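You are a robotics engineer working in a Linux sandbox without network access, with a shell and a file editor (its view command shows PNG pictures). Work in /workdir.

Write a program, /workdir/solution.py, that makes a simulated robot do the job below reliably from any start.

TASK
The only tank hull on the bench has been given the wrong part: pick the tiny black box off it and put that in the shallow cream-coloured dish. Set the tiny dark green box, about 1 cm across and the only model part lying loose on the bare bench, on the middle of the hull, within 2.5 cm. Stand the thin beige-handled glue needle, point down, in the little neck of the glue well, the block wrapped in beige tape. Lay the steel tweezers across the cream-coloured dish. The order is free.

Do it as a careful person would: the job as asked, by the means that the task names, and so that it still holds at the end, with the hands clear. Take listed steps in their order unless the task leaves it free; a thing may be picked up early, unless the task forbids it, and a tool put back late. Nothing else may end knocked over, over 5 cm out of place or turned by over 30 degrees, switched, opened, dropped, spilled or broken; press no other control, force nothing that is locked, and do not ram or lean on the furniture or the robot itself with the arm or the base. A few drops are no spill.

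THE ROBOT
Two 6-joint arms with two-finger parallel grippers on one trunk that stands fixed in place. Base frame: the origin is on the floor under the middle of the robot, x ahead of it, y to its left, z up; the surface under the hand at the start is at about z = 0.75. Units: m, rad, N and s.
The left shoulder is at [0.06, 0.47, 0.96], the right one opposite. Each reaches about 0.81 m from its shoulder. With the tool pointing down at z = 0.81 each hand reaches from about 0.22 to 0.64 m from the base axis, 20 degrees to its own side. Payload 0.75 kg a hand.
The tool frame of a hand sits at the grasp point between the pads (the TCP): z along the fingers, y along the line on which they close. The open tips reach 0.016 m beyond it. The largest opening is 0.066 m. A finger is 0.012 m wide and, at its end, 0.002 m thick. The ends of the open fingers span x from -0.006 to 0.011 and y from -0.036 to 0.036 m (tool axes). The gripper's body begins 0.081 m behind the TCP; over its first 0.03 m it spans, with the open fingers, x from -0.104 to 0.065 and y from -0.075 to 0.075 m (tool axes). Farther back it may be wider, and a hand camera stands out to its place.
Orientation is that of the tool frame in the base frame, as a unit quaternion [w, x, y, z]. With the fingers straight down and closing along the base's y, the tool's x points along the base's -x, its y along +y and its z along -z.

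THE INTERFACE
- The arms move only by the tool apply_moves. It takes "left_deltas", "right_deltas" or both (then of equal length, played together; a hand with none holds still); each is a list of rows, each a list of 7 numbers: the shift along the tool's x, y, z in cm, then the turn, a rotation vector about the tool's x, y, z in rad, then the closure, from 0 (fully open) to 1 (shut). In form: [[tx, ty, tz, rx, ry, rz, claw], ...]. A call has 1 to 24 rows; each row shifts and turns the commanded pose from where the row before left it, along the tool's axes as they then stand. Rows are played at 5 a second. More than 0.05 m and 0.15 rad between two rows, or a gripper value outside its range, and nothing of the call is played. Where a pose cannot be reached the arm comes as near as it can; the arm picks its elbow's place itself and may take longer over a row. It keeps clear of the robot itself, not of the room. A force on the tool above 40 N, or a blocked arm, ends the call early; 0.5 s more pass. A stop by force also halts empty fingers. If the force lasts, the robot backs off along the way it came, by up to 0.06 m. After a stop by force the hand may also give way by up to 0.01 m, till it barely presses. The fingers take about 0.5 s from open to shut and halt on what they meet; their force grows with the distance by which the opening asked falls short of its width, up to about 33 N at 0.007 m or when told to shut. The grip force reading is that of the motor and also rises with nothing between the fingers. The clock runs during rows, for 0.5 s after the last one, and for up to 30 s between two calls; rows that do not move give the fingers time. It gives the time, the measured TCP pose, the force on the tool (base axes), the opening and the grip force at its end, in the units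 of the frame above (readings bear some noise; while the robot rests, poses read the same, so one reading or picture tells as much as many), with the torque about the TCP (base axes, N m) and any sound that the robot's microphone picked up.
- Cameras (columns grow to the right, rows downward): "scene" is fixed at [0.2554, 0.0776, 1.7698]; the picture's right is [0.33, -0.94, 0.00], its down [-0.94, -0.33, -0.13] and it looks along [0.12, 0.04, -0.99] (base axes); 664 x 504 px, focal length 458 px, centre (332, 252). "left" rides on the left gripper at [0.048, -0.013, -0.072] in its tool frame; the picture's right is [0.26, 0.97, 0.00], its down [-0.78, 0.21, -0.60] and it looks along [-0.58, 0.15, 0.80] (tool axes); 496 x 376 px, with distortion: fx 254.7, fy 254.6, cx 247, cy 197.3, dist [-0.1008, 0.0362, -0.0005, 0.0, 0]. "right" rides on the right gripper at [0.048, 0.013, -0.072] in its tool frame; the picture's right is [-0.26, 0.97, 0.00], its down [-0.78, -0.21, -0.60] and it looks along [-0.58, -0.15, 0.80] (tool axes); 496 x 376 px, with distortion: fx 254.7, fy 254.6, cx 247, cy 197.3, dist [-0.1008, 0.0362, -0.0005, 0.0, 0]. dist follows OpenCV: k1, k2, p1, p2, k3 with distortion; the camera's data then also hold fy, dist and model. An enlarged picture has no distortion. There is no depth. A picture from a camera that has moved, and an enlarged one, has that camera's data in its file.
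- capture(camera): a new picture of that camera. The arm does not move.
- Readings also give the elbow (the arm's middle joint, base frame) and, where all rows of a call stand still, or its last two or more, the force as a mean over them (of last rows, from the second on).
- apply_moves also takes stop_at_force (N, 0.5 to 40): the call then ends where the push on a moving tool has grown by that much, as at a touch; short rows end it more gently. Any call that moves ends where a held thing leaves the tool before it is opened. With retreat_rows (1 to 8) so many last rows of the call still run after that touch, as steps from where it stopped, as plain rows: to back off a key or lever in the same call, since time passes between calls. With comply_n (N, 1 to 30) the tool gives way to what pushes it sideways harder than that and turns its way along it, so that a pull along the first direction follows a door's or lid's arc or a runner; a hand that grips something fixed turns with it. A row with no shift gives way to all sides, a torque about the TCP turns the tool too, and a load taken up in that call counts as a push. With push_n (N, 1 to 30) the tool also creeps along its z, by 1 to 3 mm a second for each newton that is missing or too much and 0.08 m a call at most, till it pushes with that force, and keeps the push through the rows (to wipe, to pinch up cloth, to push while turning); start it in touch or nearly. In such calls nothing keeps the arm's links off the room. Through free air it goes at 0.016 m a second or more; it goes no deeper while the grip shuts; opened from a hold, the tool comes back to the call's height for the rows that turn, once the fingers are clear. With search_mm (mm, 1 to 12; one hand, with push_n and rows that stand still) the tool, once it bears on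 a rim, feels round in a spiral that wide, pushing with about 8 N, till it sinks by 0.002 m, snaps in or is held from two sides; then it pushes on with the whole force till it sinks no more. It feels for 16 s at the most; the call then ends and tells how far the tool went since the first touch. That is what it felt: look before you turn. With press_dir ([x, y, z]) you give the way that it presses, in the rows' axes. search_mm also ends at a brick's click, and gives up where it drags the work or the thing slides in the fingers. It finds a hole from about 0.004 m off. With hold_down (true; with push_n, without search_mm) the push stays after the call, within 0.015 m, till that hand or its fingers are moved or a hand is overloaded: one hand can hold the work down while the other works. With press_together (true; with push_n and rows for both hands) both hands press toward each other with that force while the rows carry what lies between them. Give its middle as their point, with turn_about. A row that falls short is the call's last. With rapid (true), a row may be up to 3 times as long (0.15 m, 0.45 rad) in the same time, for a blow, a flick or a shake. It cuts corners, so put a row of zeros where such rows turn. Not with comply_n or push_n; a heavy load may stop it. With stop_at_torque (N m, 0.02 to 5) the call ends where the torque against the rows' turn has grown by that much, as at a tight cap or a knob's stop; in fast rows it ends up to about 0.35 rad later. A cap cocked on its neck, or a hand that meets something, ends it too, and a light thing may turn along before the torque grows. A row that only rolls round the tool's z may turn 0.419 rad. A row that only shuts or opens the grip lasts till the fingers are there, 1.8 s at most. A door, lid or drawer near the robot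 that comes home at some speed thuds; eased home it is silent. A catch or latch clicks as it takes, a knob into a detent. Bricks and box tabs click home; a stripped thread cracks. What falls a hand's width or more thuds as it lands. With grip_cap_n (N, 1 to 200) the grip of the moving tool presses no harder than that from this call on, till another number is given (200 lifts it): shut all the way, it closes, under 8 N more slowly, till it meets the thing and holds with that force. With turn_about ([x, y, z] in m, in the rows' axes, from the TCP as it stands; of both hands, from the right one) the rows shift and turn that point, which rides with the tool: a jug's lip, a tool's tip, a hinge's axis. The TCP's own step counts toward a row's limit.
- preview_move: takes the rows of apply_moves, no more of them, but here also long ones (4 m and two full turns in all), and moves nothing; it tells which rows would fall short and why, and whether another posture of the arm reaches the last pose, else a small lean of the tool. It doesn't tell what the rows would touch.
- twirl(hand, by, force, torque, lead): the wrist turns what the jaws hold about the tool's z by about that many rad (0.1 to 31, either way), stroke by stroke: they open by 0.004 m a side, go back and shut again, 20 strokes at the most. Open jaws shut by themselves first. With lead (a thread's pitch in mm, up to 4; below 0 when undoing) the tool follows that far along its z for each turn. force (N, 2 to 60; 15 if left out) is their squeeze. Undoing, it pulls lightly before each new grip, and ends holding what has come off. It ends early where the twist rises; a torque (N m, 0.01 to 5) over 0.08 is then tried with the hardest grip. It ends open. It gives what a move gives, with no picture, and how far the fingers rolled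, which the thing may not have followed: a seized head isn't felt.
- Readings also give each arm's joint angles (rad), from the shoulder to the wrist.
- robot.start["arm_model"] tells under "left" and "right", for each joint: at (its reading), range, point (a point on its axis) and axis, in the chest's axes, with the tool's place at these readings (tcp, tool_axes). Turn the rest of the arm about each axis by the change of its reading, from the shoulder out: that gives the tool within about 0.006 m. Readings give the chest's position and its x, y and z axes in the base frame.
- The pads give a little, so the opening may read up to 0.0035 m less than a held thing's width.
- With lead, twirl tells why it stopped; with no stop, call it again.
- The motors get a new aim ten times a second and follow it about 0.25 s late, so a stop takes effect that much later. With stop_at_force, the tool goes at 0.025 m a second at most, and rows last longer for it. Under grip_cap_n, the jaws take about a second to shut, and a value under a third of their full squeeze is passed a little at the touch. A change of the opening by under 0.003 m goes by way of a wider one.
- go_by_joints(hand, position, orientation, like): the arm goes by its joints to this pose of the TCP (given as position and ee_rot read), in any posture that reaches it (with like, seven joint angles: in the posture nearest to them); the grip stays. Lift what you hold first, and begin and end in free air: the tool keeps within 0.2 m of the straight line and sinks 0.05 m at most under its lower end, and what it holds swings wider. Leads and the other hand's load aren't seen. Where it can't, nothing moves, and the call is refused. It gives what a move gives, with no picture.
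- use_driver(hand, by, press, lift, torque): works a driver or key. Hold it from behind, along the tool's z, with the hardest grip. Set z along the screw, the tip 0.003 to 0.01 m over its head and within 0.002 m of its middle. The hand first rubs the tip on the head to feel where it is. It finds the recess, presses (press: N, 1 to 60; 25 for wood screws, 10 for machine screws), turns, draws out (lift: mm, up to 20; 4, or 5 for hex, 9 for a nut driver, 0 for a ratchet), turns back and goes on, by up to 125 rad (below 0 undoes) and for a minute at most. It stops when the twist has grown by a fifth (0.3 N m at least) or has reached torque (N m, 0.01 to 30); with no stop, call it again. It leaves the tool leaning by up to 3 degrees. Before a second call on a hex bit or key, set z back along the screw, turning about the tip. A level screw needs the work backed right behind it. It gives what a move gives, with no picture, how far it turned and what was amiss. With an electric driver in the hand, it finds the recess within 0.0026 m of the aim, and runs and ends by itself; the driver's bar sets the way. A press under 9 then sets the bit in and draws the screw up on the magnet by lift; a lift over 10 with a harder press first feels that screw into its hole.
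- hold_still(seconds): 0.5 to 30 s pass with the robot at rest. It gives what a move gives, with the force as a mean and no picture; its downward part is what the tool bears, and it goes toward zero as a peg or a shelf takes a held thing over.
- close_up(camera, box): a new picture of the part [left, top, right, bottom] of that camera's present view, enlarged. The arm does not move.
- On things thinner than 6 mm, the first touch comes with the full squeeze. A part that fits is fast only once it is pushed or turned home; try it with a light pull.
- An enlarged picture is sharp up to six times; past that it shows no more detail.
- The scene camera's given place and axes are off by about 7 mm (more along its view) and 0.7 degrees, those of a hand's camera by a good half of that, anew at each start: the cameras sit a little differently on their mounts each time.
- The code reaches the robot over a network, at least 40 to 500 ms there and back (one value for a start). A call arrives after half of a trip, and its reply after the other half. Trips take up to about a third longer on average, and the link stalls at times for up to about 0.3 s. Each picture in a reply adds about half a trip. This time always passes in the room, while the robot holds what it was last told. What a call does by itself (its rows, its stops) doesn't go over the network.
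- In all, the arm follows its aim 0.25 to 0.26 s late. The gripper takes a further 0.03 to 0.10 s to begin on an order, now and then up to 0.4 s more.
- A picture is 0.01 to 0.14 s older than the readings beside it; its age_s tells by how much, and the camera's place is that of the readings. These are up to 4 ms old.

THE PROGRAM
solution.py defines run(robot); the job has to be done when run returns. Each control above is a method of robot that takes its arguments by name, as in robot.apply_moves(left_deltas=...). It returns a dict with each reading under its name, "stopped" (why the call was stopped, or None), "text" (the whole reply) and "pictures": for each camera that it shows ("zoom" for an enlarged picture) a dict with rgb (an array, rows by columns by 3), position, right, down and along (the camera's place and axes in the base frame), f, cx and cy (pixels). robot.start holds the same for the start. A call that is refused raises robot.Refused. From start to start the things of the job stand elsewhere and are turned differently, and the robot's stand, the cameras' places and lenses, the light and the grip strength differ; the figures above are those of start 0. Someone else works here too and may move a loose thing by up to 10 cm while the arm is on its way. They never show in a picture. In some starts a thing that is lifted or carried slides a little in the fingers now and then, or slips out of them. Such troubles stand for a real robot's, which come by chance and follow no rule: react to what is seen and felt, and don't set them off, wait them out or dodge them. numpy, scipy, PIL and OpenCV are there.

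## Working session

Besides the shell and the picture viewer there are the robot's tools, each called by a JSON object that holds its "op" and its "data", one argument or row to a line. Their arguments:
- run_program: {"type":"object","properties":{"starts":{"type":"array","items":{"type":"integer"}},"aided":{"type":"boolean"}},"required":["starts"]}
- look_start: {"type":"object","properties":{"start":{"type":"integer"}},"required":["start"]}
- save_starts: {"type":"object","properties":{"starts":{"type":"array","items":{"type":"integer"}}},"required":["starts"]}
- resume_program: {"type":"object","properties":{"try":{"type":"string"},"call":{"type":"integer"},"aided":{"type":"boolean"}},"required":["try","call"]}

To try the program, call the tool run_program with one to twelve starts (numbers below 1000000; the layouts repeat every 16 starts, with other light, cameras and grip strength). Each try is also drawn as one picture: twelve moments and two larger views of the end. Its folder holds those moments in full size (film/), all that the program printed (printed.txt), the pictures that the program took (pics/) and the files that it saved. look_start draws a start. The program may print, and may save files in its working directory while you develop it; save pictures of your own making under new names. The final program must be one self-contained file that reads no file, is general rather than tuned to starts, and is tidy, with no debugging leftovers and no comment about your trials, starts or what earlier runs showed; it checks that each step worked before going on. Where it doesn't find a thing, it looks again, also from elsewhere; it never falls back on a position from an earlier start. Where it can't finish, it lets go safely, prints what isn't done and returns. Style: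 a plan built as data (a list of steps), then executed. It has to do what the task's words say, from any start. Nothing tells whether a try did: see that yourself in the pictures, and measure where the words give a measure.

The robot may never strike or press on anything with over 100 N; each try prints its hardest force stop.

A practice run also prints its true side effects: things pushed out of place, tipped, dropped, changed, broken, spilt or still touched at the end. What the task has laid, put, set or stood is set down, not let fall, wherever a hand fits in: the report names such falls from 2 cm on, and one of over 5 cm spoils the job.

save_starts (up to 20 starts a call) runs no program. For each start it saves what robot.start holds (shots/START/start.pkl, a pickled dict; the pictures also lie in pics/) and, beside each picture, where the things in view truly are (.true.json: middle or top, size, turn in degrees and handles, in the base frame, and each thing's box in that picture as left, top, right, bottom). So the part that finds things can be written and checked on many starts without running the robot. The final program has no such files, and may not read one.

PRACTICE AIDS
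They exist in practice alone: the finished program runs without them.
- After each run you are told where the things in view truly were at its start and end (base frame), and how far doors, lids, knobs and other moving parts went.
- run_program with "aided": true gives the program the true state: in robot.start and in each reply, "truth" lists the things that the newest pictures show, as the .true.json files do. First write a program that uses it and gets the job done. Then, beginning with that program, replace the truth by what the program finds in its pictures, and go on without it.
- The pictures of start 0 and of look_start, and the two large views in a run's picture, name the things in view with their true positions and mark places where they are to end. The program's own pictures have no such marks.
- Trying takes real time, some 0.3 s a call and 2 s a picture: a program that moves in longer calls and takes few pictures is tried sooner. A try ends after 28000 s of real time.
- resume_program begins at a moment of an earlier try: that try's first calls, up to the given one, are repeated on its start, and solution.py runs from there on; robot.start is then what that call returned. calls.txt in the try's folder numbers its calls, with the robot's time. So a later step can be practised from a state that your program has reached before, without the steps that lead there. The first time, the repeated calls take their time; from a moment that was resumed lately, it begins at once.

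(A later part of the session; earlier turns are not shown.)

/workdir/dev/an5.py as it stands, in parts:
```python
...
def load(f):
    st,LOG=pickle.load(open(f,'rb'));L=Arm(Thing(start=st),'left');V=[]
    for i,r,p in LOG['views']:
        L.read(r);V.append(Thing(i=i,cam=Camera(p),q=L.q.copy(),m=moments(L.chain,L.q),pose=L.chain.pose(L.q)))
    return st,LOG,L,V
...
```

View /workdir/v/a.png

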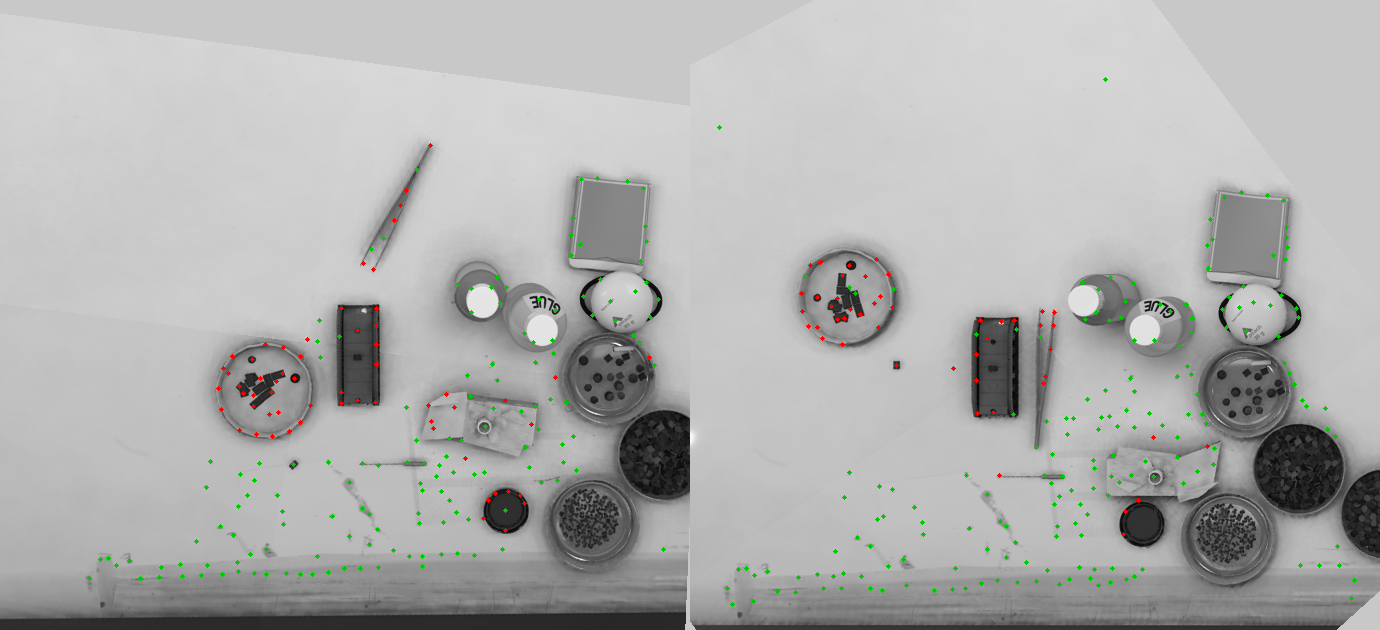

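```bash
cd /workdir; ls -la . src dev runs; cat dev/build.sh; cat src/00_head.py src/10_arm.py
```

```text
.:
total 64
drwxr-xr-x 10 agent agent  4096 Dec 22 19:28 .
drwxr-xr-x 22 root  root   4096 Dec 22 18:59 ..
drwxr-xr-x  2 agent agent  4096 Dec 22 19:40 __pycache__
drwxr-xr-x  2 agent agent  4096 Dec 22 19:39 dev
drwxr-xr-x  2 agent agent  4096 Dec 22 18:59 pics
drwxr-xr-x 11 agent agent  4096 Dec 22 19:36 runs
drwxr-xr-x 18 agent agent  4096 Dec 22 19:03 shots
-rw-r--r--  1 agent agent 23646 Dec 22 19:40 solution.py
drwxr-xr-x  2 agent agent  4096 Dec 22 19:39 src
drwxr-xr-x  3 agent agent  4096 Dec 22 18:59 start0
drwxr-xr-x  2 agent agent  4096 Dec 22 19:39 v

dev:
total 68
drwxr-xr-x  2 agent agent 4096 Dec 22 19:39 .
drwxr-xr-x 10 agent agent 4096 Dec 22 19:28 ..
-rw-r--r--  1 agent agent  722 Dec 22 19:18 an1.py
-rw-r--r--  1 agent agent  439 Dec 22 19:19 an2.py
-rw-r--r--  1 agent agent  998 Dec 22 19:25 an3.py
-rw-r--r--  1 agent agent 1285 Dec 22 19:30 an4.py
-rw-r--r--  1 agent agent 3555 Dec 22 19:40 an5.py
-rwxr-xr-x  1 agent agent   97 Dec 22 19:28 build.sh
-rw-r--r--  1 agent agent  559 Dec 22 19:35 fake.py
-rw-r--r--  1 agent agent 1225 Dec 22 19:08 kin.py
-rw-r--r--  1 agent agent  636 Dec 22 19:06 mont.py
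-rw-r--r--  1 agent agent 5169 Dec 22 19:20 reg.py
-rw-r--r--  1 agent agent  753 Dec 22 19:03 tab.py
-rw-r--r--  1 agent agent 2010 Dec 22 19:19 vis.py
-rw-r--r--  1 agent agent 1600 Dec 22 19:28 x1.py
-rw-r--r--  1 agent agent 2128 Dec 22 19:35 x2.py

runs:
total 44
drwxr-xr-x 11 agent agent 4096 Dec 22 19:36 .
drwxr-xr-x 10 agent agent 4096 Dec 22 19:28 ..
drwxr-xr-x  4 agent agent 4096 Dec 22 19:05 002_start0
drwxr-xr-x  4 agent agent 4096 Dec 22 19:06 003_start0
drwxr-xr-x  4 agent agent 4096 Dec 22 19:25 004_start0
drwxr-xr-x  4 agent agent 4096 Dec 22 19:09 004_start5
drwxr-xr-x  4 agent agent 4096 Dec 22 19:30 005_start0
drwxr-xr-x  4 agent agent 4096 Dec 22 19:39 006_start0
drwxr-xr-x  4 agent agent 4096 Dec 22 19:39 006_start12
drwxr-xr-x  4 agent agent 4096 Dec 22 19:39 006_start2
drwxr-xr-x  4 agent agent 4096 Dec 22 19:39 006_start6

src:
total 40
drwxr-xr-x  2 agent agent 4096 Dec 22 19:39 .
drwxr-xr-x 10 agent agent 4096 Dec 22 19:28 ..
-rw-r--r--  1 agent agent 1573 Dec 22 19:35 00_head.py
-rw-r--r--  1 agent agent 8176 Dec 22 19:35 10_arm.py
-rw-r--r--  1 agent agent 4832 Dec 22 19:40 20_camera.py
-rw-r--r--  1 agent agent 2466 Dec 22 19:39 30_sheet.py
-rw-r--r--  1 agent agent 4471 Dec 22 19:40 40_calib.py
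#!/bin/bash
cd /workdir; cat src/[0-9]*.py "$@" > solution.py; python3 -m py_compile solution.py
"""Model bench job: swap the box on the tank hull, stow the tweezers and the glue needle.

The scene camera maps the bench. The left hand's camera is registered against that map to find
how the arm's readings differ from its true pose. Each step of PLAN then looks, acts and checks.
Units are metres and radians, in the base frame.
"""
import copy
import itertools
from types import SimpleNamespace as Thing

import cv2
import numpy as np
from scipy.optimize import least_squares
from scipy.spatial.transform import Rotation

BENCH = 0.75
UP = np.array([0.0, 0.0, 1.0])


class Trouble(Exception):
    """A step did not go as planned and has to be looked at again."""


# ---------------------------------------------------------------- geometry

def turn(vector):
    return Rotation.from_rotvec(vector).as_matrix()


def turn_vector(matrix):
    return Rotation.from_matrix(matrix).as_rotvec()


def unit(v):
    v = np.asarray(v, float)
    return v / np.linalg.norm(v, axis=-1, keepdims=True)


def heading(angle):
    return np.array([np.cos(angle), np.sin(angle), 0.0])


def bearing(v):
    return np.arctan2(v[1], v[0])


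def at_height(point, z):
    return np.array([point[0], point[1], z])


def apart(a, b):
    """Distance of two points as seen from above."""
    return float(np.hypot(a[0] - b[0], a[1] - b[1]))


def tool_axes(facing, pitch=0.0, roll=0.0):
    """Fingers down, the camera looking toward `facing`; pitch swings the fingertips that way."""
    return turn(UP * facing) @ turn([0, -pitch, 0]) @ turn([roll, 0, 0]) @ np.diag([-1.0, 1.0, -1.0])


# ---------------------------------------------------------------- the arm

JOINTS = [0, 1, 3, 4, 5, 6]
TIP = np.array([0.0, 0.0, 0.016])
FULL_GAP = 0.066


class Chain:
    """Kinematics of one arm, as its motors read it."""

    def __init__(self, start, side):
        model, chest = start["arm_model"][side], np.array(start["chest position"])
        self.zero = np.array(model["at"])[JOINTS]
        self.limits = np.array(model["range"])[JOINTS]
        self.points = np.array(model["point"])[JOINTS] + chest
        self.axes = unit(np.array(model["axis"])[JOINTS])
        self.cross = np.array([np.cross(np.eye(3), a) for a in self.axes])
        self.tcp = np.array(model["tcp"]) + chest
        self.tool = Rotation.from_matrix(np.array(model["tool_axes"]).T).as_matrix()

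    def links(self, q):
        """TCP, tool axes, and a point and the direction of each joint's axis."""
        R, t, points, axes = np.eye(3), np.zeros(3), [], []
        for axis, K, point, angle in zip(self.axes, self.cross, self.points, q - self.zero):
            axes.append(R @ axis)
            points.append(R @ point + t)
            step = np.eye(3) + np.sin(angle) * K + (1 - np.cos(angle)) * K @ K
            t = t + R @ (point - step @ point)
            R = R @ step
        return R @ self.tcp + t, R @ self.tool, np.array(points), np.array(axes)

    def pose(self, q):
        return self.links(q)[:2]

    def solve(self, p, R, q, pose=None):
        """Joint angles near q that give this pose, or None."""
        q = np.array(q, float)
        for _ in range(40):
            here, axes_now, points, axes = self.links(q)
            if pose:
                here, axes_now = pose(q)
            miss = np.r_[p - here, turn_vector(R @ axes_now.T)]
            if abs(miss).max() < 2e-5:
                return q
            J = np.vstack([np.cross(axes, here - points).T, axes.T])
            step = np.linalg.solve(J.T @ J + 1e-6 * np.eye(6), J.T @ miss)
            q += step * min(1.0, 0.4 / abs(step).max())
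        return None


class Arm:
    """Moves the fingertips of one arm to true poses, in spite of joint friction and reading errors."""

    def __init__(self, robot, side):
        self.robot, self.side = robot, side
        self.chain = Chain(robot.start, side)
        self.errors = np.zeros(6)
        self.tip = TIP.copy()
        self.gap = FULL_GAP
        # A joint moves only when its command leads it by more than `slack` either side of `bias`.
        self.bias = np.array([0.0, -0.011, 0.006, 0.0, -0.005, 0.0])
        self.slack = np.array([0.004, 0.018, 0.009, 0.005, 0.005, 0.006])
        self.read(robot.start)
        self.command = self.q.copy()

    def read(self, reply):
        self.reply = reply
        w, x, y, z = reply[self.side + "_ee_rot"]
        self.read_pose = np.array(reply[self.side + "_position"]), Rotation.from_quat([x, y, z, w]).as_matrix()
        coarse = np.array(reply[self.side + "_joint angles"])[JOINTS]
        fine = self.chain.solve(*self.read_pose, coarse)
        self.q = coarse if fine is None or abs(fine - coarse).max() > 0.02 else fine
        self.opening = reply[self.side + "_finger_gap"]

    def true_pose(self, q=None):
        """Where the middle of the fingertips truly is, and the tool's axes."""
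        p, R = self.chain.pose((self.q if q is None else q) + self.errors)
        return p + R @ self.tip, R

    def joints_for(self, p, R, near=None, margin=0.05):
        q = self.chain.solve(p, R, self.q if near is None else near, self.true_pose)
        if q is None or (q < self.chain.limits[:, 0] + margin).any() or (q > self.chain.limits[:, 1] - margin).any():
            return None
        return q

    def play(self, commands, **options):
        """Send joint commands as rows of tool shifts."""
        claw = float(np.clip(1 - self.gap / FULL_GAP, 0, 1))
        for first in range(0, len(commands), 24):
            rows = []
            for command in commands[first:first + 24]:
                (p0, R0), (p1, R1) = self.chain.pose(self.command), self.chain.pose(command)
                rows.append([*map(float, R0.T @ (p1 - p0) * 100), *map(float, turn_vector(R0.T @ R1)), claw])
                self.command = command
            self.read(self.robot.apply_moves(**{self.side + "_deltas": rows}, **options))
            if self.reply["stopped"]:
                self.command = self.q + self.bias
                raise Trouble(f"the {self.side} arm was stopped: {self.reply['stopped']}")

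    def follow(self, path, **options):
        """Take the joints through these angles, leading each by its friction, and learn that lead."""
        start, commands = self.q, []
        last, lead, sense = start, self.command - start, np.zeros(6)
        for q in path:
            moving = abs(q - last) > 0.0006
            sense = np.where(moving, np.sign(q - last), sense)
            new_lead = np.where(moving, self.bias + sense * self.slack, lead)
            if not commands and abs(new_lead - lead).max() > 0.006:
                commands.append(start + lead + 0.85 * (new_lead - lead))
            last, lead = np.where(moving, q, last), new_lead
            commands.append(last + lead)
        self.play(commands, **options)
        return start, last, sense

    def learn(self, start, aim, sense):
        short = np.clip(aim - self.q, -0.012, 0.012) * (sense != 0)
        stuck = abs(self.q - start) < 0.001
        self.bias += short * np.where(stuck, 0.5, 0.7)
        self.slack = np.clip(self.slack + sense * short * np.where(stuck, 0.5, 0.3), 0.001, 0.035)

    def line(self, p, R, stride, near=None):
        """Joint angles along the straight line to this pose, or None if it cannot be followed."""
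        q = self.q if near is None else near
        p0, R0 = self.true_pose(q)
        swing = turn_vector(R @ R0.T)
        count = int(max(1, np.ceil(np.linalg.norm(p - p0) / stride), np.ceil(np.linalg.norm(swing) / 0.1)))
        path = []
        for share in np.arange(1, count + 1) / count:
            following = self.joints_for(p0 + share * (p - p0), turn(share * swing) @ R0, q, margin=0.02)
            if following is None or abs(following - q).max() > 0.6:
                return None
            path.append(following)
            q = following
        return path

    def move(self, p, R=None, within=None, stride=0.03):
        """Go straight to a true pose; with `within`, correct until that near."""
        p, R = np.asarray(p, float), self.true_pose()[1] if R is None else R
        for _ in range(6):
            path = self.line(p, R, stride)
            if path is None:
                raise Trouble(f"the {self.side} arm cannot reach {np.round(p, 3)}")
            self.learn(*self.follow(path))
            if within is None or np.linalg.norm(self.true_pose()[0] - p) < within:
                break

    def posture(self, p, R, margin=0.08):
        """Joint angles for a true pose, with the elbow up and the wrist not flipped, or None."""
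        chain = self.chain
        wrist = p - 0.21 * R[:, 2] - chain.points[0]
        seed = np.array([bearing(wrist) * chain.axes[0, 2], 0.3, 1.8, 0.0, 1.0, 0.0])
        axes = chain.links(seed)[3]
        forearm = unit(np.cross(axes[2], axes[3]))
        seed[4] = np.copysign(1.0, forearm @ R[:, 2] * (forearm @ chain.pose(seed)[1][:, 2]))
        now = chain.pose(seed)[1]
        seed[5] = bearing(now.T @ R[:, 0]) * np.sign(chain.links(seed)[3][5] @ now[:, 2])
        return self.joints_for(p, R, seed, margin)

    def sweep(self, goal, start=None):
        """Joint angles evenly from here to the goal, in strides that fit a row."""
        start = self.q if start is None else start
        poses = [self.chain.pose(q) for q in np.linspace(start, goal, 7)]
        pace = max(max(np.linalg.norm(b[0] - a[0]) / 0.035, np.linalg.norm(turn_vector(b[1] @ a[1].T)) / 0.11)
                   for a, b in zip(poses, poses[1:]))
        count = int(np.ceil(max(6 * pace, abs(goal - start).max() / 0.15, 1)))
        return list(np.linspace(start, goal, count + 1)[1:])

    def grip(self, gap, **options):
        self.gap = gap
        self.play([self.command] * 2, **options)
```

```bash
cd /workdir; cat src/20_camera.py src/30_sheet.py src/40_calib.py; cat dev/x2.py dev/an5.py dev/fake.py
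```

```text
# ---------------------------------------------------------------- pictures

class Camera:
    """One picture and the place it was taken from."""

    def __init__(self, picture):
        self.rgb = np.asarray(picture["rgb"], np.uint8)
        self.p = np.array(picture["position"], float)
        self.R = Rotation.from_matrix(np.array([picture[k] for k in ("right", "down", "along")]).T).as_matrix()
        self.focal = np.array([picture["f"], picture.get("fy", picture["f"])], float)
        self.centre = np.array([picture["cx"], picture["cy"]], float) - 0.5
        self.lens = np.array(picture.get("dist", np.zeros(5)), float)

    def placed(self, p, R):
        other = copy.copy(self)
        other.p, other.R = p, R
        return other

    def shifted(self, error):
        return self.placed(self.p + error[:3], turn(error[3:]) @ self.R)

    def project(self, points):
        local = (np.asarray(points, float) - self.p) @ self.R
        depth = np.maximum(local[..., 2], 1e-4)
        x, y = local[..., 0] / depth, local[..., 1] / depth
        if self.lens.any():
            k1, k2, p1, p2, k3 = self.lens
            r = np.minimum(x * x + y * y, 4.0)
            gain = 1 + r * (k1 + r * (k2 + r * k3))
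            x, y = x * gain + 2 * p1 * x * y + p2 * (r + 2 * x * x), y * gain + p1 * (r + 2 * y * y) + 2 * p2 * x * y
        return np.stack([x, y], -1) * self.focal + self.centre

    def ray(self, pixels):
        flat = (np.asarray(pixels, float) - self.centre) / self.focal
        if self.lens.any():
            flat = cv2.undistortPoints(flat.reshape(-1, 1, 2), np.eye(3), self.lens).reshape(flat.shape)
        return unit(np.concatenate([flat, np.ones(flat.shape[:-1] + (1,))], -1) @ self.R.T)

    def on_level(self, pixels, z):
        ray = self.ray(pixels)
        return self.p + ray * ((z - self.p[2]) / ray[..., 2])[..., None]


class Grid:
    """A level rectangle of the room as an image: +x is up, +y is left."""

    def __init__(self, low, high, step):
        self.corner, self.step = np.array(high[:2], float), step
        self.shape = tuple(np.round((self.corner - low[:2]) / step).astype(int))

    @classmethod
    def around(cls, point, radius, step):
        return cls(point[:2] - radius, point[:2] + radius, step)

    def world(self, pixels, z=BENCH):
        flat = self.corner - np.asarray(pixels, float)[..., ::-1] * self.step
        return np.concatenate([flat, np.zeros(flat.shape[:-1] + (1,)) + z], -1)

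    def pixel(self, points):
        return ((self.corner - np.asarray(points)[..., :2]) / self.step)[..., ::-1]

    def points(self, z=BENCH):
        return self.world(np.dstack(np.mgrid[:self.shape[0], :self.shape[1]][::-1]), z)

    def draw(self, camera, image, z, usable=None):
        """The camera's image laid onto the level z, and which part of that it shows."""
        where = camera.project(self.points(z)).astype(np.float32)
        usable = np.ones(image.shape[:2], np.uint8) if usable is None else usable.astype(np.uint8)
        return (cv2.remap(image, where, None, cv2.INTER_LINEAR, borderMode=cv2.BORDER_REPLICATE),
                cv2.remap(usable, where, None, cv2.INTER_NEAREST) > 0)


WORK_LOW, WORK_HIGH = np.array([0.17, -0.16]), np.array([0.80, 0.53])


def expose_like(tile, whole):
    """Undo the exposure that a close-up chose for itself."""
    pixels = np.dstack(np.mgrid[4:tile.rgb.shape[0]:8, 4:tile.rgb.shape[1]:8][::-1])
    there = whole.project(tile.p + tile.ray(pixels)).astype(np.float32)
    ratio = (cv2.remap(whole.rgb, there, None, cv2.INTER_LINEAR) + 1.0) / (tile.rgb[4::8, 4::8] + 1.0)
    tile.rgb = tile.rgb * np.median(ratio, axis=(0, 1)).astype(np.float32)
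    return tile


def scene_tiles(robot, whole, low, high, detail=0.0006):
    """Close-ups by the scene camera that together cover this part of the bench."""
    rows, columns = whole.rgb.shape[:2]
    wanted = whole.project(Grid(low, high, 0.01).points().reshape(-1, 3))
    wanted = wanted[(wanted >= 0).all(1) & (wanted < (columns, rows)).all(1)]
    if not len(wanted):
        return []
    share = float(np.clip(detail * whole.focal[0] / (whole.p[2] - BENCH), 1 / 6, 1))
    size = np.array([columns, rows]) * share
    first, last = wanted.min(0) - 2, wanted.max(0) + 2
    counts = np.ceil((last - first) / (size - 4)).astype(int)
    corners = [np.linspace(a, b - s, n) if n > 1 else [(a + b - s) / 2] for a, b, s, n in zip(first, last, size, counts)]
    tiles = []
    for corner in itertools.product(*corners):
        corner = np.clip(corner, 0, (columns, rows) - size)
        if ((wanted >= corner) & (wanted <= corner + size)).all(1).any():
            box = [int(v) for v in (*corner, *(corner + size))]
            tiles.append(expose_like(Camera(robot.close_up(camera="scene", box=box)["pictures"]["zoom"]), whole))
    return tiles


def blur(image, sigma):
    return cv2.GaussianBlur(image, (0, 0), sigma)


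def disc(radius):
    return cv2.getStructuringElement(cv2.MORPH_ELLIPSE, (2 * int(round(radius)) + 1,) * 2)


def grow(mask, radius):
    return cv2.dilate(mask.astype(np.uint8), disc(radius)) > 0


def shrink(mask, radius):
    return cv2.erode(mask.astype(np.uint8), disc(radius)) > 0


def tones(rgb):
    """Lightness, yellowness and redness, as logarithms so that exposure and cast only shift them."""
    r, g, b = np.moveaxis(np.log(rgb.astype(np.float32) + 4), -1, 0)
    return np.dstack([(r + g + b) / 3, (r + g) / 2 - b, r - g])


def bench_tone(pixels):
    """The tone of the bare bench: the bulk of the light pixels that are least yellow."""
    pixels = pixels[pixels[:, 0] > np.percentile(pixels[:, 0], 90) - 0.45]
    return np.median(pixels[pixels[:, 1] < np.percentile(pixels[:, 1], 15) + 0.06], axis=0)


class Sheet:
    """Pictures laid onto one level and seen from above; the bare bench has tone zero."""

    def __init__(self, grid, z, cameras, usable=None):
        self.grid, self.z, self.eye = grid, z, cameras[0].p
        self.tone = np.zeros(grid.shape + (3,), np.float32)
        self.seen = np.zeros(grid.shape, bool)
        images = [tones(camera.rgb) for camera in cameras]
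        bare = bench_tone(np.concatenate([image[::3, ::3].reshape(-1, 3) for image in images]))
        for camera, image in zip(cameras, images):
            fineness = grid.step * camera.focal[0] / np.linalg.norm(camera.p - grid.world(np.array(grid.shape[::-1]) / 2, z))
            if fineness > 1.3:
                image = blur(image, 0.45 * fineness)
            drawn, seen = grid.draw(camera, image - bare, z, usable)
            self.tone[seen] = drawn[seen]
            self.seen |= seen
        self.light, self.yellow, self.red = (np.ascontiguousarray(self.tone[..., k]) for k in range(3))

    def px(self, length):
        return length / self.grid.step

    def lifted(self, point, z):
        """Where a point drawn on this sheet lies if it is really at height z."""
        point = at_height(point, self.z)
        return point + (self.eye - point) * (z - self.z) / (self.eye[2] - self.z)

    def sample(self, image, points):
        where = self.grid.pixel(points).astype(np.float32)
        flat = where.reshape(-1, where.shape[-2], 2)
        return cv2.remap(image, flat, None, cv2.INTER_LINEAR, borderMode=cv2.BORDER_REPLICATE).reshape(where.shape[:-1])


# ---------------------------------------------------------------- calibration

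MARK_GRID = Grid(WORK_LOW, WORK_HIGH, 0.001)
MARK_WEIGHTS = np.float32([1.0, 2.5, 2.5])


def landmarks(sheet):
    """Pixels of the bench's map with enough pattern round them to be found again."""
    pattern = sheet.tone * MARK_WEIGHTS
    strength = sum(cv2.cornerMinEigenVal(blur(pattern[..., k], 0.8), 9, 3) for k in range(3))
    grain = np.median(strength[sheet.seen])
    busy = blur((sheet.light < -0.3).astype(np.float32), 30) > 0.5
    strength[~shrink(sheet.seen, 12) | busy] = 0
    strength[:25] = strength[-25:] = strength[:, :25] = strength[:, -25:] = 0
    peaks = np.argwhere((strength == cv2.dilate(strength, disc(6))) & (strength > 2.5 * grain))[:, ::-1]
    return peaks[np.argsort(-strength[peaks[:, 1], peaks[:, 0]])[:450]]


def rough_shift(chart, view):
    """How far a hand picture has to slide over the map to fit it as a whole."""
    def small(sheet):
        pattern = np.clip(sheet.tone, -1.0, [0.0, 1.0, 1.0]).astype(np.float32) * MARK_WEIGHTS
        return cv2.resize(pattern, None, fx=0.25, fy=0.25, interpolation=cv2.INTER_AREA)

    reach = 20
    near = view.seen & (np.linalg.norm(view.grid.points() - view.eye, axis=-1) < 1.5 * (view.eye[2] - BENCH))
    weight = cv2.resize(near.astype(np.float32), None, fx=0.25, fy=0.25, interpolation=cv2.INTER_AREA)
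    padded = cv2.copyMakeBorder(small(chart), *[reach] * 4, cv2.BORDER_CONSTANT, value=0)
    fit = np.nan_to_num(cv2.matchTemplate(padded, small(view), cv2.TM_CCOEFF_NORMED, mask=weight), posinf=0)
    column, row = cv2.minMaxLoc(fit)[3]
    return -0.004 * np.array([row - reach, column - reach, 0.0])


def find_marks(chart, marks, camera, usable, reach, half=8):
    """Which landmarks this hand picture shows, and at which pixels."""
    view = Sheet(MARK_GRID, BENCH, [camera], usable)
    wanted, shown = chart.tone * MARK_WEIGHTS, view.tone * MARK_WEIGHTS
    whole = cv2.erode(view.seen.astype(np.uint8), np.ones((2 * half + 1,) * 2, np.uint8)) > 0
    near = np.linalg.norm(MARK_GRID.world(marks) - camera.p, axis=1) < 2.2 * (camera.p[2] - BENCH)
    found, places = [], []
    for index in np.flatnonzero(near & whole[marks[:, 1], marks[:, 0]]):
        u, v = marks[index]
        span = half + reach
        fit = cv2.matchTemplate(shown[v - span:v + span + 1, u - span:u + span + 1],
                                wanted[v - half:v + half + 1, u - half:u + half + 1], cv2.TM_CCOEFF_NORMED)
        fit[~whole[v - reach:v + reach + 1, u - reach:u + reach + 1]] = -1
        _, best, _, (x, y) = cv2.minMaxLoc(fit)
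        if best > 0.7 and 0 < x < 2 * reach and 0 < y < 2 * reach and fit[y - 1:y + 2, x - 1:x + 2].min() > -1:
            fine = [0.5 * (a - b) / (a - 2 * best + b - 1e-9) for a, b in (fit[y, [x - 1, x + 1]], fit[[y - 1, y + 1], x])]
            found.append(index)
            places.append((u + x - reach + fine[0], v + y - reach + fine[1]))
    return np.array(found, int), camera.project(MARK_GRID.world(np.reshape(places, (-1, 2))))


def adjust(misses, spreads, values, heights, owners, tolerances):
    """Robust least squares over the camera errors (`values`) and the landmarks' heights."""
    count, rows = len(values), np.arange(2 * len(owners))
    for tolerance in tolerances:
        if tolerance <= 3:
            levels = np.arange(0, 0.042, 0.001)
            costs = [np.bincount(owners, np.log1p((misses(values, np.full(len(heights), level)) ** 2).sum(1) / tolerance ** 2),
                                 len(heights)) + (level > 0) for level in levels]
            heights = levels[np.argmin(costs, axis=0)] * (np.bincount(owners, minlength=len(heights)) > 1)
        miss = misses(values, heights)
        J = np.zeros((len(rows), count + len(heights)))
        for k, step in enumerate(np.diag(spreads) * 1e-3):
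            J[:, k] = (misses(values + step, heights) - miss).ravel() / step[k]
        J[rows, count + np.repeat(owners, 2)] = (misses(values, heights + 1e-5) - miss).ravel() / 1e-5
        weight = np.repeat(4 / (1 + (miss ** 2).sum(1) / tolerance ** 2) ** 1.5, 2)
        prior = np.r_[1 / spreads ** 2, 2 / ((0.0005 * tolerance) ** 2 + heights ** 2)]
        step = np.linalg.solve(J.T @ (J * weight[:, None]) + np.diag(prior),
                               -J.T @ (weight * miss.ravel()) - prior * np.r_[values, heights])
        values, heights = values + step[:count], heights + step[count:]
    return values, heights


import pickle
def run(robot):
    L,R=Arm(robot,'left'),Arm(robot,'right');LOG={}
    R.follow(R.sweep(R.posture(np.array([0.3,-0.5,1.0]),tool_axes(0))))
    L.follow(L.sweep(L.posture(np.array([0.2,0.72,0.98]),tool_axes(1.06))))
    rep=robot.capture(camera='scene');whole=Camera(rep['pictures']['scene'])
    LOG['truth']=rep['truth']+robot.start['truth']
    LOG['whole']=whole.__dict__;LOG['tiles']=[t.__dict__ for t in scene_tiles(robot,whole,WORK_LOW,WORK_HIGH)]
    T={t['name']:np.array(t['centre']) for t in LOG['truth'] if 'centre' in t}
    hull,needle,dish,well,tw=[T[k] for k in('glue-stained reject hull','glue needle','taped flap dish','taped glue well','steel tweezers')]
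    LOG['views']=[];LOG['tips']=[]
    mid=(hull+needle)/2
    plan=[(dish,0,0,0),(hull,.6,-20,0),(mid,-20,-25,15),(needle,-90,-30,0),(needle,-60,-10,-15),(hull,-90,0,0),(mid,-150,-10,0),(mid,45,-10,10),(mid,90,-20,0),(needle,0,-30,0),
          (well,-60,20,0),(well,-60,62,0),(well,-90,60,0),(needle,-30,30,0),(tw,-20,25,0),(tw,-100,0,-25),(dish,-100,0,0),(hull,-180,0,0),(hull,150,0,0),(hull,-170,15,0)]
    for i,(X,f,p,r) in enumerate(plan):
        Rr=tool_axes(*np.radians([f,p,r]))
        look=Rr@unit([-0.25 if p<40 else 0.12,0.1,0.95]);cam=Rr@np.array([0.048,-0.013,-0.088])
        tip=X+look*((0.925+cam[2]-X[2])/look[2])-cam
        if p>40: tip=at_height(X,0.925)-0.06*heading(np.radians(f))
        q=L.posture(tip,Rr)
        if q is None: print('no',i);continue
        path=L.sweep(q);low=min(L.true_pose(x)[0][2] for x in path)
        if low<0.905:
            a,A=L.true_pose();L.move(a+0.05*UP) if L.line(a+0.05*UP,A,0.03) else 0
            q2=L.posture(tip+0.05*UP,Rr)
            if q2 is None:continue
            L.follow(L.sweep(q2));path=L.sweep(q)
        L.follow(path+[q])
        if abs(L.q-q).max()>0.03: print(i,q.round(2),(L.q-q).round(3))
        LOG['views'].append((i,L.reply,robot.capture(camera='left')['pictures']['left']))
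        if i<3: LOG['tips'].append((L.reply,robot.close_up(camera='left',box=[140,70,390,260])['pictures']['zoom']))
    pickle.dump((robot.start,LOG),open('log.pkl','wb'))
import pickle,sys,numpy as np,time,os
sys.path.insert(0,'/workdir')
from solution import *
np.set_printoptions(linewidth=200,suppress=True,precision=2)
def cam(d):
    c=Camera.__new__(Camera);c.__dict__=dict(d);return c
def moments(chain,q):
    p,R,pts,ax=chain.links(q)
    coms=[((pts[1]+pts[2])/2,0.8,1),((pts[2]+pts[4])/2,0.9,2),(p+R@[-0.02,0,-0.11],0.9,5)]
    return np.array([sum(m*9.81*ax[j]@np.cross(c-pts[j],-UP) for c,m,last in coms if last>=j) for j in range(6)])
def load(f):
    st,LOG=pickle.load(open(f,'rb'));L=Arm(Thing(start=st),'left');V=[]
    for i,r,p in LOG['views']:
        L.read(r);V.append(Thing(i=i,cam=Camera(p),q=L.q.copy(),m=moments(L.chain,L.q),pose=L.chain.pose(L.q)))
    return st,LOG,L,V
def hand(L,v,x,mode):
    dq=x[:6]+x[18:24]*v.m+x[24:30]*np.tanh(v.m/np.array([1,1,1,.1,.1,.1]))
    p,R=L.chain.pose(v.q+dq);p0,R0=v.pose
    return v.cam.placed(p+R@(R0.T@(v.cam.p-p0)+x[6:9]),R@turn(x[9:12])@R0.T@v.cam.R)
BASE=np.r_[[.04]*6,[.004]*3,[.007]*3,[.005,.005,.01],[.01]*3]
MODES={'off':np.r_[BASE,[1e-7]*12],'sag':np.r_[BASE,[1e-7,.01,.01,.03,.03,.03],[1e-7]*6],'both':np.r_[BASE,[1e-7,.01,.01,.03,.03,.03],[1e-7]*3,[.02]*3]}
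if __name__=='__main__':
  for f in sys.argv[1:]:
    t=time.time();st,LOG,L,V=load(f)
    whole=cam(LOG['whole']);chart=Sheet(MARK_GRID,BENCH,[expose_like(cam(d),whole) for d in LOG['tiles']])
    marks=landmarks(chart);px=whole.project(MARK_GRID.world(marks))
    usable=~grow(np.max([v.cam.rgb.max(2) for v in V],0)<95,3)
    def fit(x,h,sp,tol,use):
        owners=np.concatenate([v.idx for v in use])
        def misses(x,h):
            X=whole.shifted(x[12:18]).on_level(px,BENCH+h)
            return np.concatenate([hand(L,v,x,0).project(X[v.idx])-v.u for v in use])
        x,h=adjust(misses,sp,x,h,owners,tol);return x,h,np.linalg.norm(misses(x,h),axis=1)
    for v in V:
        s=rough_shift(chart,Sheet(MARK_GRID,BENCH,[v.cam],usable));v.s=s
        v.idx,v.u=find_marks(chart,marks,v.cam.placed(v.cam.p+s,v.cam.R),usable,14)
    x,h,e=fit(np.zeros(30),np.zeros(len(marks)),MODES['both'],[40,20,10,5,3,2,1.5],V)
    print(f,len(LOG['tiles']),len(marks),'round1',len(e),(e<1.5).sum(),round(time.time()-t))
    chart=Sheet(MARK_GRID,BENCH,[expose_like(cam(d),whole).shifted(x[12:18]) for d in LOG['tiles']]);marks=landmarks(chart);px=whole.shifted(x[12:18]).project(MARK_GRID.world(marks))
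    for v in V: v.idx,v.u=find_marks(chart,marks,hand(L,v,x,0),usable,8)
    for m in MODES:
        y,h,e=fit(x*(MODES[m]>1e-6),np.zeros(len(marks)),MODES[m],[5,3,2,1.5,1,1,1,1],V)
        print(m,len(e),(e<1).sum(),np.median(e).round(2),'dq',np.degrees(y[:6]),'cam',y[6:9]*1e3,np.degrees(y[9:12]),'sc',y[12:15]*1e3,np.degrees(y[15:18]),'sag',y[19:24]*1e3,'play',y[27:]*1e3)
    print([len(v.idx) for v in V],np.percentile(h*1e3,[5,25,50,75,95]),round(time.time()-t))
    T={t['name']:t for t in LOG['truth']};g=[t for t in LOG['truth'] if t['name']=='stowage box' and t['centre'][2]<.755]
    if g:
        sh=Sheet(Grid.around(np.array(g[0]['centre']),.012,.00025),.7525,[expose_like(cam(d),whole).shifted(y[12:18]) for d in LOG['tiles']]);w=sh.light<-.7
        print('green err',(sh.grid.points()[w].mean(0)-g[0]['centre'])[:2]*1e3)
    im=np.clip(np.exp(chart.light)*200,0,255).astype(np.uint8);im=cv2.cvtColor(im,8)
    for (u,v_),hh in zip(marks,h):cv2.circle(im,(int(u),int(v_)),2,(0,200,0) if abs(hh)<.001 else (0,0,255),-1)
    cv2.imwrite('v/m%s.png'%f.split('start')[1].split('/')[0],im)
    pickle.dump((y,h,px,[(v.idx,v.u) for v in V]),open(f.replace('log','fit'),'wb'))
import pickle,sys,numpy as np
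sys.path.insert(0,'/workdir')
import solution as S
from solution import *
st=pickle.load(open('/workdir/shots/0/start.pkl','rb'))
L=Arm(Thing(start=st),'left')
for f,p,r in[(0,0,0),(-90,-30,0),(-150,-10,0),(90,-20,0),(-60,20,0),(-60,62,0),(-90,60,0),(-180,0,0),(150,0,0)]:
    q=L.posture(np.array([.33,.1,.925]),tool_axes(*np.radians([f,p,r])));print(f,p,r,None if q is None else q.round(2))
print(L.posture(np.array([0.2,0.72,0.98]),tool_axes(1.06)),Arm(Thing(start=st),'right').posture(np.array([0.3,-0.5,1.0]),tool_axes(0)))
```

View /workdir/start0/pics/000_scene.png

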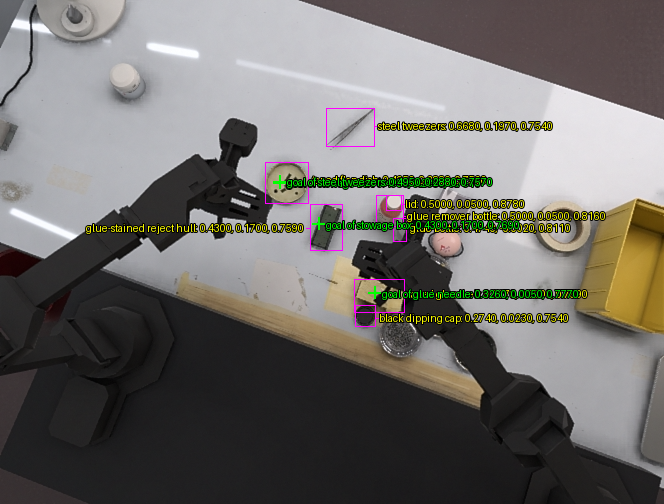

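```bash
cd /workdir; ls runs/006_start0 runs/006_start0/pics | head -70; python3 -c "
import pickle
st,LOG=pickle.load(open('runs/006_start0/log.pkl','rb'))
seen=set()
for t in LOG['truth']:
    k=(t['name'],tuple(t.get('centre',[])))
    if k not in seen: print(t); seen.add(k)
"; cat dev/mont.py; cat dev/tab.py
```

```text
runs/006_start0:
calls.txt
film
film.png
fit.pkl
log.pkl
pics
printed.txt
solution.py

runs/006_start0/pics:
000_left.json
000_left.png
000_right.json
000_right.png
000_scene.json
000_scene.png
004_scene.json
004_scene.png
005_zoom.json
005_zoom.png
006_zoom.json
006_zoom.png
007_zoom.json
007_zoom.png
008_zoom.json
008_zoom.png
009_zoom.json
009_zoom.png
010_zoom.json
010_zoom.png
011_zoom.json
011_zoom.png
012_zoom.json
012_zoom.png
013_zoom.json
013_zoom.png
016_left.json
016_left.png
017_zoom.json
017_zoom.png
019_left.json
019_left.png
020_zoom.json
020_zoom.png
023_left.json
023_left.png
025_left.json
025_left.png
028_left.json
028_left.png
030_left.json
030_left.png
034_left.json
034_left.png
037_left.json
037_left.png
039_left.json
039_left.png
042_left.json
042_left.png
044_left.json
044_left.png
049_left.json
049_left.png
054_left.json
054_left.png
057_left.json
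057_left.png
059_left.json
{'name': 'glue needle', 'centre': [0.32, 0.136, 0.752], 'size': [0.004, 0.004, 0.068], 'yaw': 0.0, 'tilt': 90, 'foot_top_z': [0.75, 0.754]}
{'name': 'taped glue well', 'centre': [0.327, 0.0, 0.769], 'size': [0.111, 0.058, 0.039], 'yaw': -90.0, 'tilt': 0, 'foot_top_z': [0.75, 0.789]}
{'name': 'stowage box', 'centre': [0.43, 0.17, 0.765], 'size': [0.008, 0.005, 0.003], 'yaw': -90.0, 'tilt': 0, 'foot_top_z': [0.763, 0.766]}
{'name': 'dish flaps', 'top': [0.495, 0.288, 0.751], 'size': [0.064, 0.064], 'yaw': 132.0}
{'name': 'stowage box', 'centre': [0.388, 0.277, 0.751], 'size': [0.008, 0.005, 0.003], 'yaw': -45.0, 'tilt': 0, 'foot_top_z': [0.75, 0.753]}
{'name': 'glue-stained reject hull', 'centre': [0.43, 0.17, 0.759], 'size': [0.1, 0.041, 0.018], 'yaw': 0.0, 'tilt': 0, 'foot_top_z': [0.75, 0.768]}
{'name': 'steel tweezers', 'centre': [0.668, 0.197, 0.754], 'size': [0.14, 0.008, 0.009], 'yaw': 152.0, 'tilt': 0, 'foot_top_z': [0.75, 0.759]}
{'name': 'taped flap dish', 'centre': [0.495, 0.288, 0.756], 'size': [0.095, 0.094, 0.013], 'yaw': 132.0, 'tilt': 0, 'foot_top_z': [0.75, 0.763]}
{'name': 'counting scale', 'centre': [0.31, -0.68, 0.759], 'size': [0.17, 0.22, 0.018], 'yaw': -87.0, 'tilt': 0, 'foot_top_z': [0.75, 0.768]}
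{'name': 'reject bin', 'centre': [0.555, -0.47, 0.813], 'size': [0.15, 0.235, 0.125], 'yaw': -90.0, 'tilt': 0, 'foot_top_z': [0.75, 0.875], 'handles': [[0.44, -0.47, 0.815]]}
{'name': 'hatch dish', 'centre': [0.286, -0.221, 0.757], 'size': [0.092, 0.091, 0.015], 'yaw': -90.0, 'tilt': 0, 'foot_top_z': [0.75, 0.765]}
{'name': 'masking tape', 'centre': [0.605, -0.32, 0.762], 'size': [0.112, 0.112, 0.025], 'yaw': -90.0, 'tilt': 0, 'foot_top_z': [0.75, 0.775]}
{'name': 'dial', 'centre': [0.59, 0.71, 0.798], 'moves': 'turns', 'axis': [0.0, 0.0, -1.0], 'pivot': [0.59, 0.71, 0.789], 'now': 0.0, 'shut_open': [0.0, 355.0]}
{'name': 'lid', 'centre': [0.474, -0.002, 0.868], 'size': [0.028, 0.028, 0.016], 'yaw': 70.0, 'tilt': 0, 'foot_top_z': [0.86, 0.876]}
{'name': 'lid', 'centre': [0.5, 0.05, 0.878], 'size': [0.028, 0.028, 0.016], 'yaw': -134.0, 'tilt': 0, 'foot_top_z': [0.87, 0.886]}
{'name': 'glue bottle', 'centre': [0.474, -0.002, 0.811], 'size': [0.055, 0.055, 0.123], 'yaw': 70.0, 'tilt': 0, 'foot_top_z': [0.75, 0.873]}
{'name': 'glue remover bottle', 'centre': [0.5, 0.05, 0.816], 'size': [0.047, 0.047, 0.133], 'yaw': -134.0, 'tilt': 0, 'foot_top_z': [0.75, 0.883]}
{'name': 'hatch cover', 'centre': [0.383, -0.066, 0.752], 'size': [0.007, 0.007, 0.002], 'yaw': -90.0, 'tilt': 0, 'foot_top_z': [0.751, 0.753]}
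{'name': 'hatch cover', 'centre': [0.395, -0.06, 0.752], 'size': [0.007, 0.007, 0.002], 'yaw': -50.0, 'tilt': 0, 'foot_top_z': [0.751, 0.753]}
{'name': 'black dipping cap', 'centre': [0.274, 0.023, 0.754], 'size': [0.045, 0.045, 0.008], 'yaw': -90.0, 'tilt': 0, 'foot_top_z': [0.75, 0.758]}
{'name': 'hatch cover', 'centre': [0.404, -0.069, 0.755], 'size': [0.007, 0.007, 0.002], 'yaw': -20.0, 'tilt': 0, 'foot_top_z': [0.754, 0.756]}
import sys,cv2,numpy as np
out=sys.argv[1];cols=int(sys.argv[2]);W=int(sys.argv[3]);fs=sys.argv[4:]
ims=[]
for f in fs:
    i=cv2.imread(f);H=int(W*0.76);s=min(W/i.shape[1],H/i.shape[0])
    i=cv2.resize(i,None,fx=s,fy=s,interpolation=cv2.INTER_AREA if s<1 else cv2.INTER_CUBIC)
    c=np.zeros((H,W,3),np.uint8);c[:i.shape[0],:i.shape[1]]=i[:H,:W]
    t=f.split('/');t=(t[1]+' ' if len(t)>2 else '')+t[-1]
    cv2.putText(c,t,(3,12),0,0.4,(0,0,0),3);cv2.putText(c,t,(3,12),0,0.4,(0,255,255),1);ims.append(c)
while len(ims)%cols:ims.append(ims[0]*0)
cv2.imwrite(out,np.vstack([np.hstack(ims[i:i+cols]) for i in range(0,len(ims),cols)]))
import json,pickle,numpy as np,cv2
for s in range(16):
    t=json.load(open(f'shots/{s}/pics/000_scene.true.json'))['things']
    d=pickle.load(open(f'shots/{s}/start.pkl','rb'))
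    print('---',s,d['left_position'],d['right_position'],d['chest position'],d['chest axes'][0],d['pictures']['scene']['position'],d['pictures']['scene']['f'])
    for x in t:
        if x['name'] in('hatch cover','lid','dish flaps'):continue
        print('   ',x['name'],x.get('centre'),x['size'],x['yaw'],x.get('tilt'), 'box' in x)
ims=[pickle.load(open(f'shots/{s}/start.pkl','rb'))['pictures']['scene']['rgb'] for s in range(16)]
for k in range(4):
    m=np.vstack([np.hstack(ims[4*k:4*k+2]),np.hstack(ims[4*k+2:4*k+4])])
    cv2.imwrite(f'v/scene{k}.png',m[...,::-1])
```

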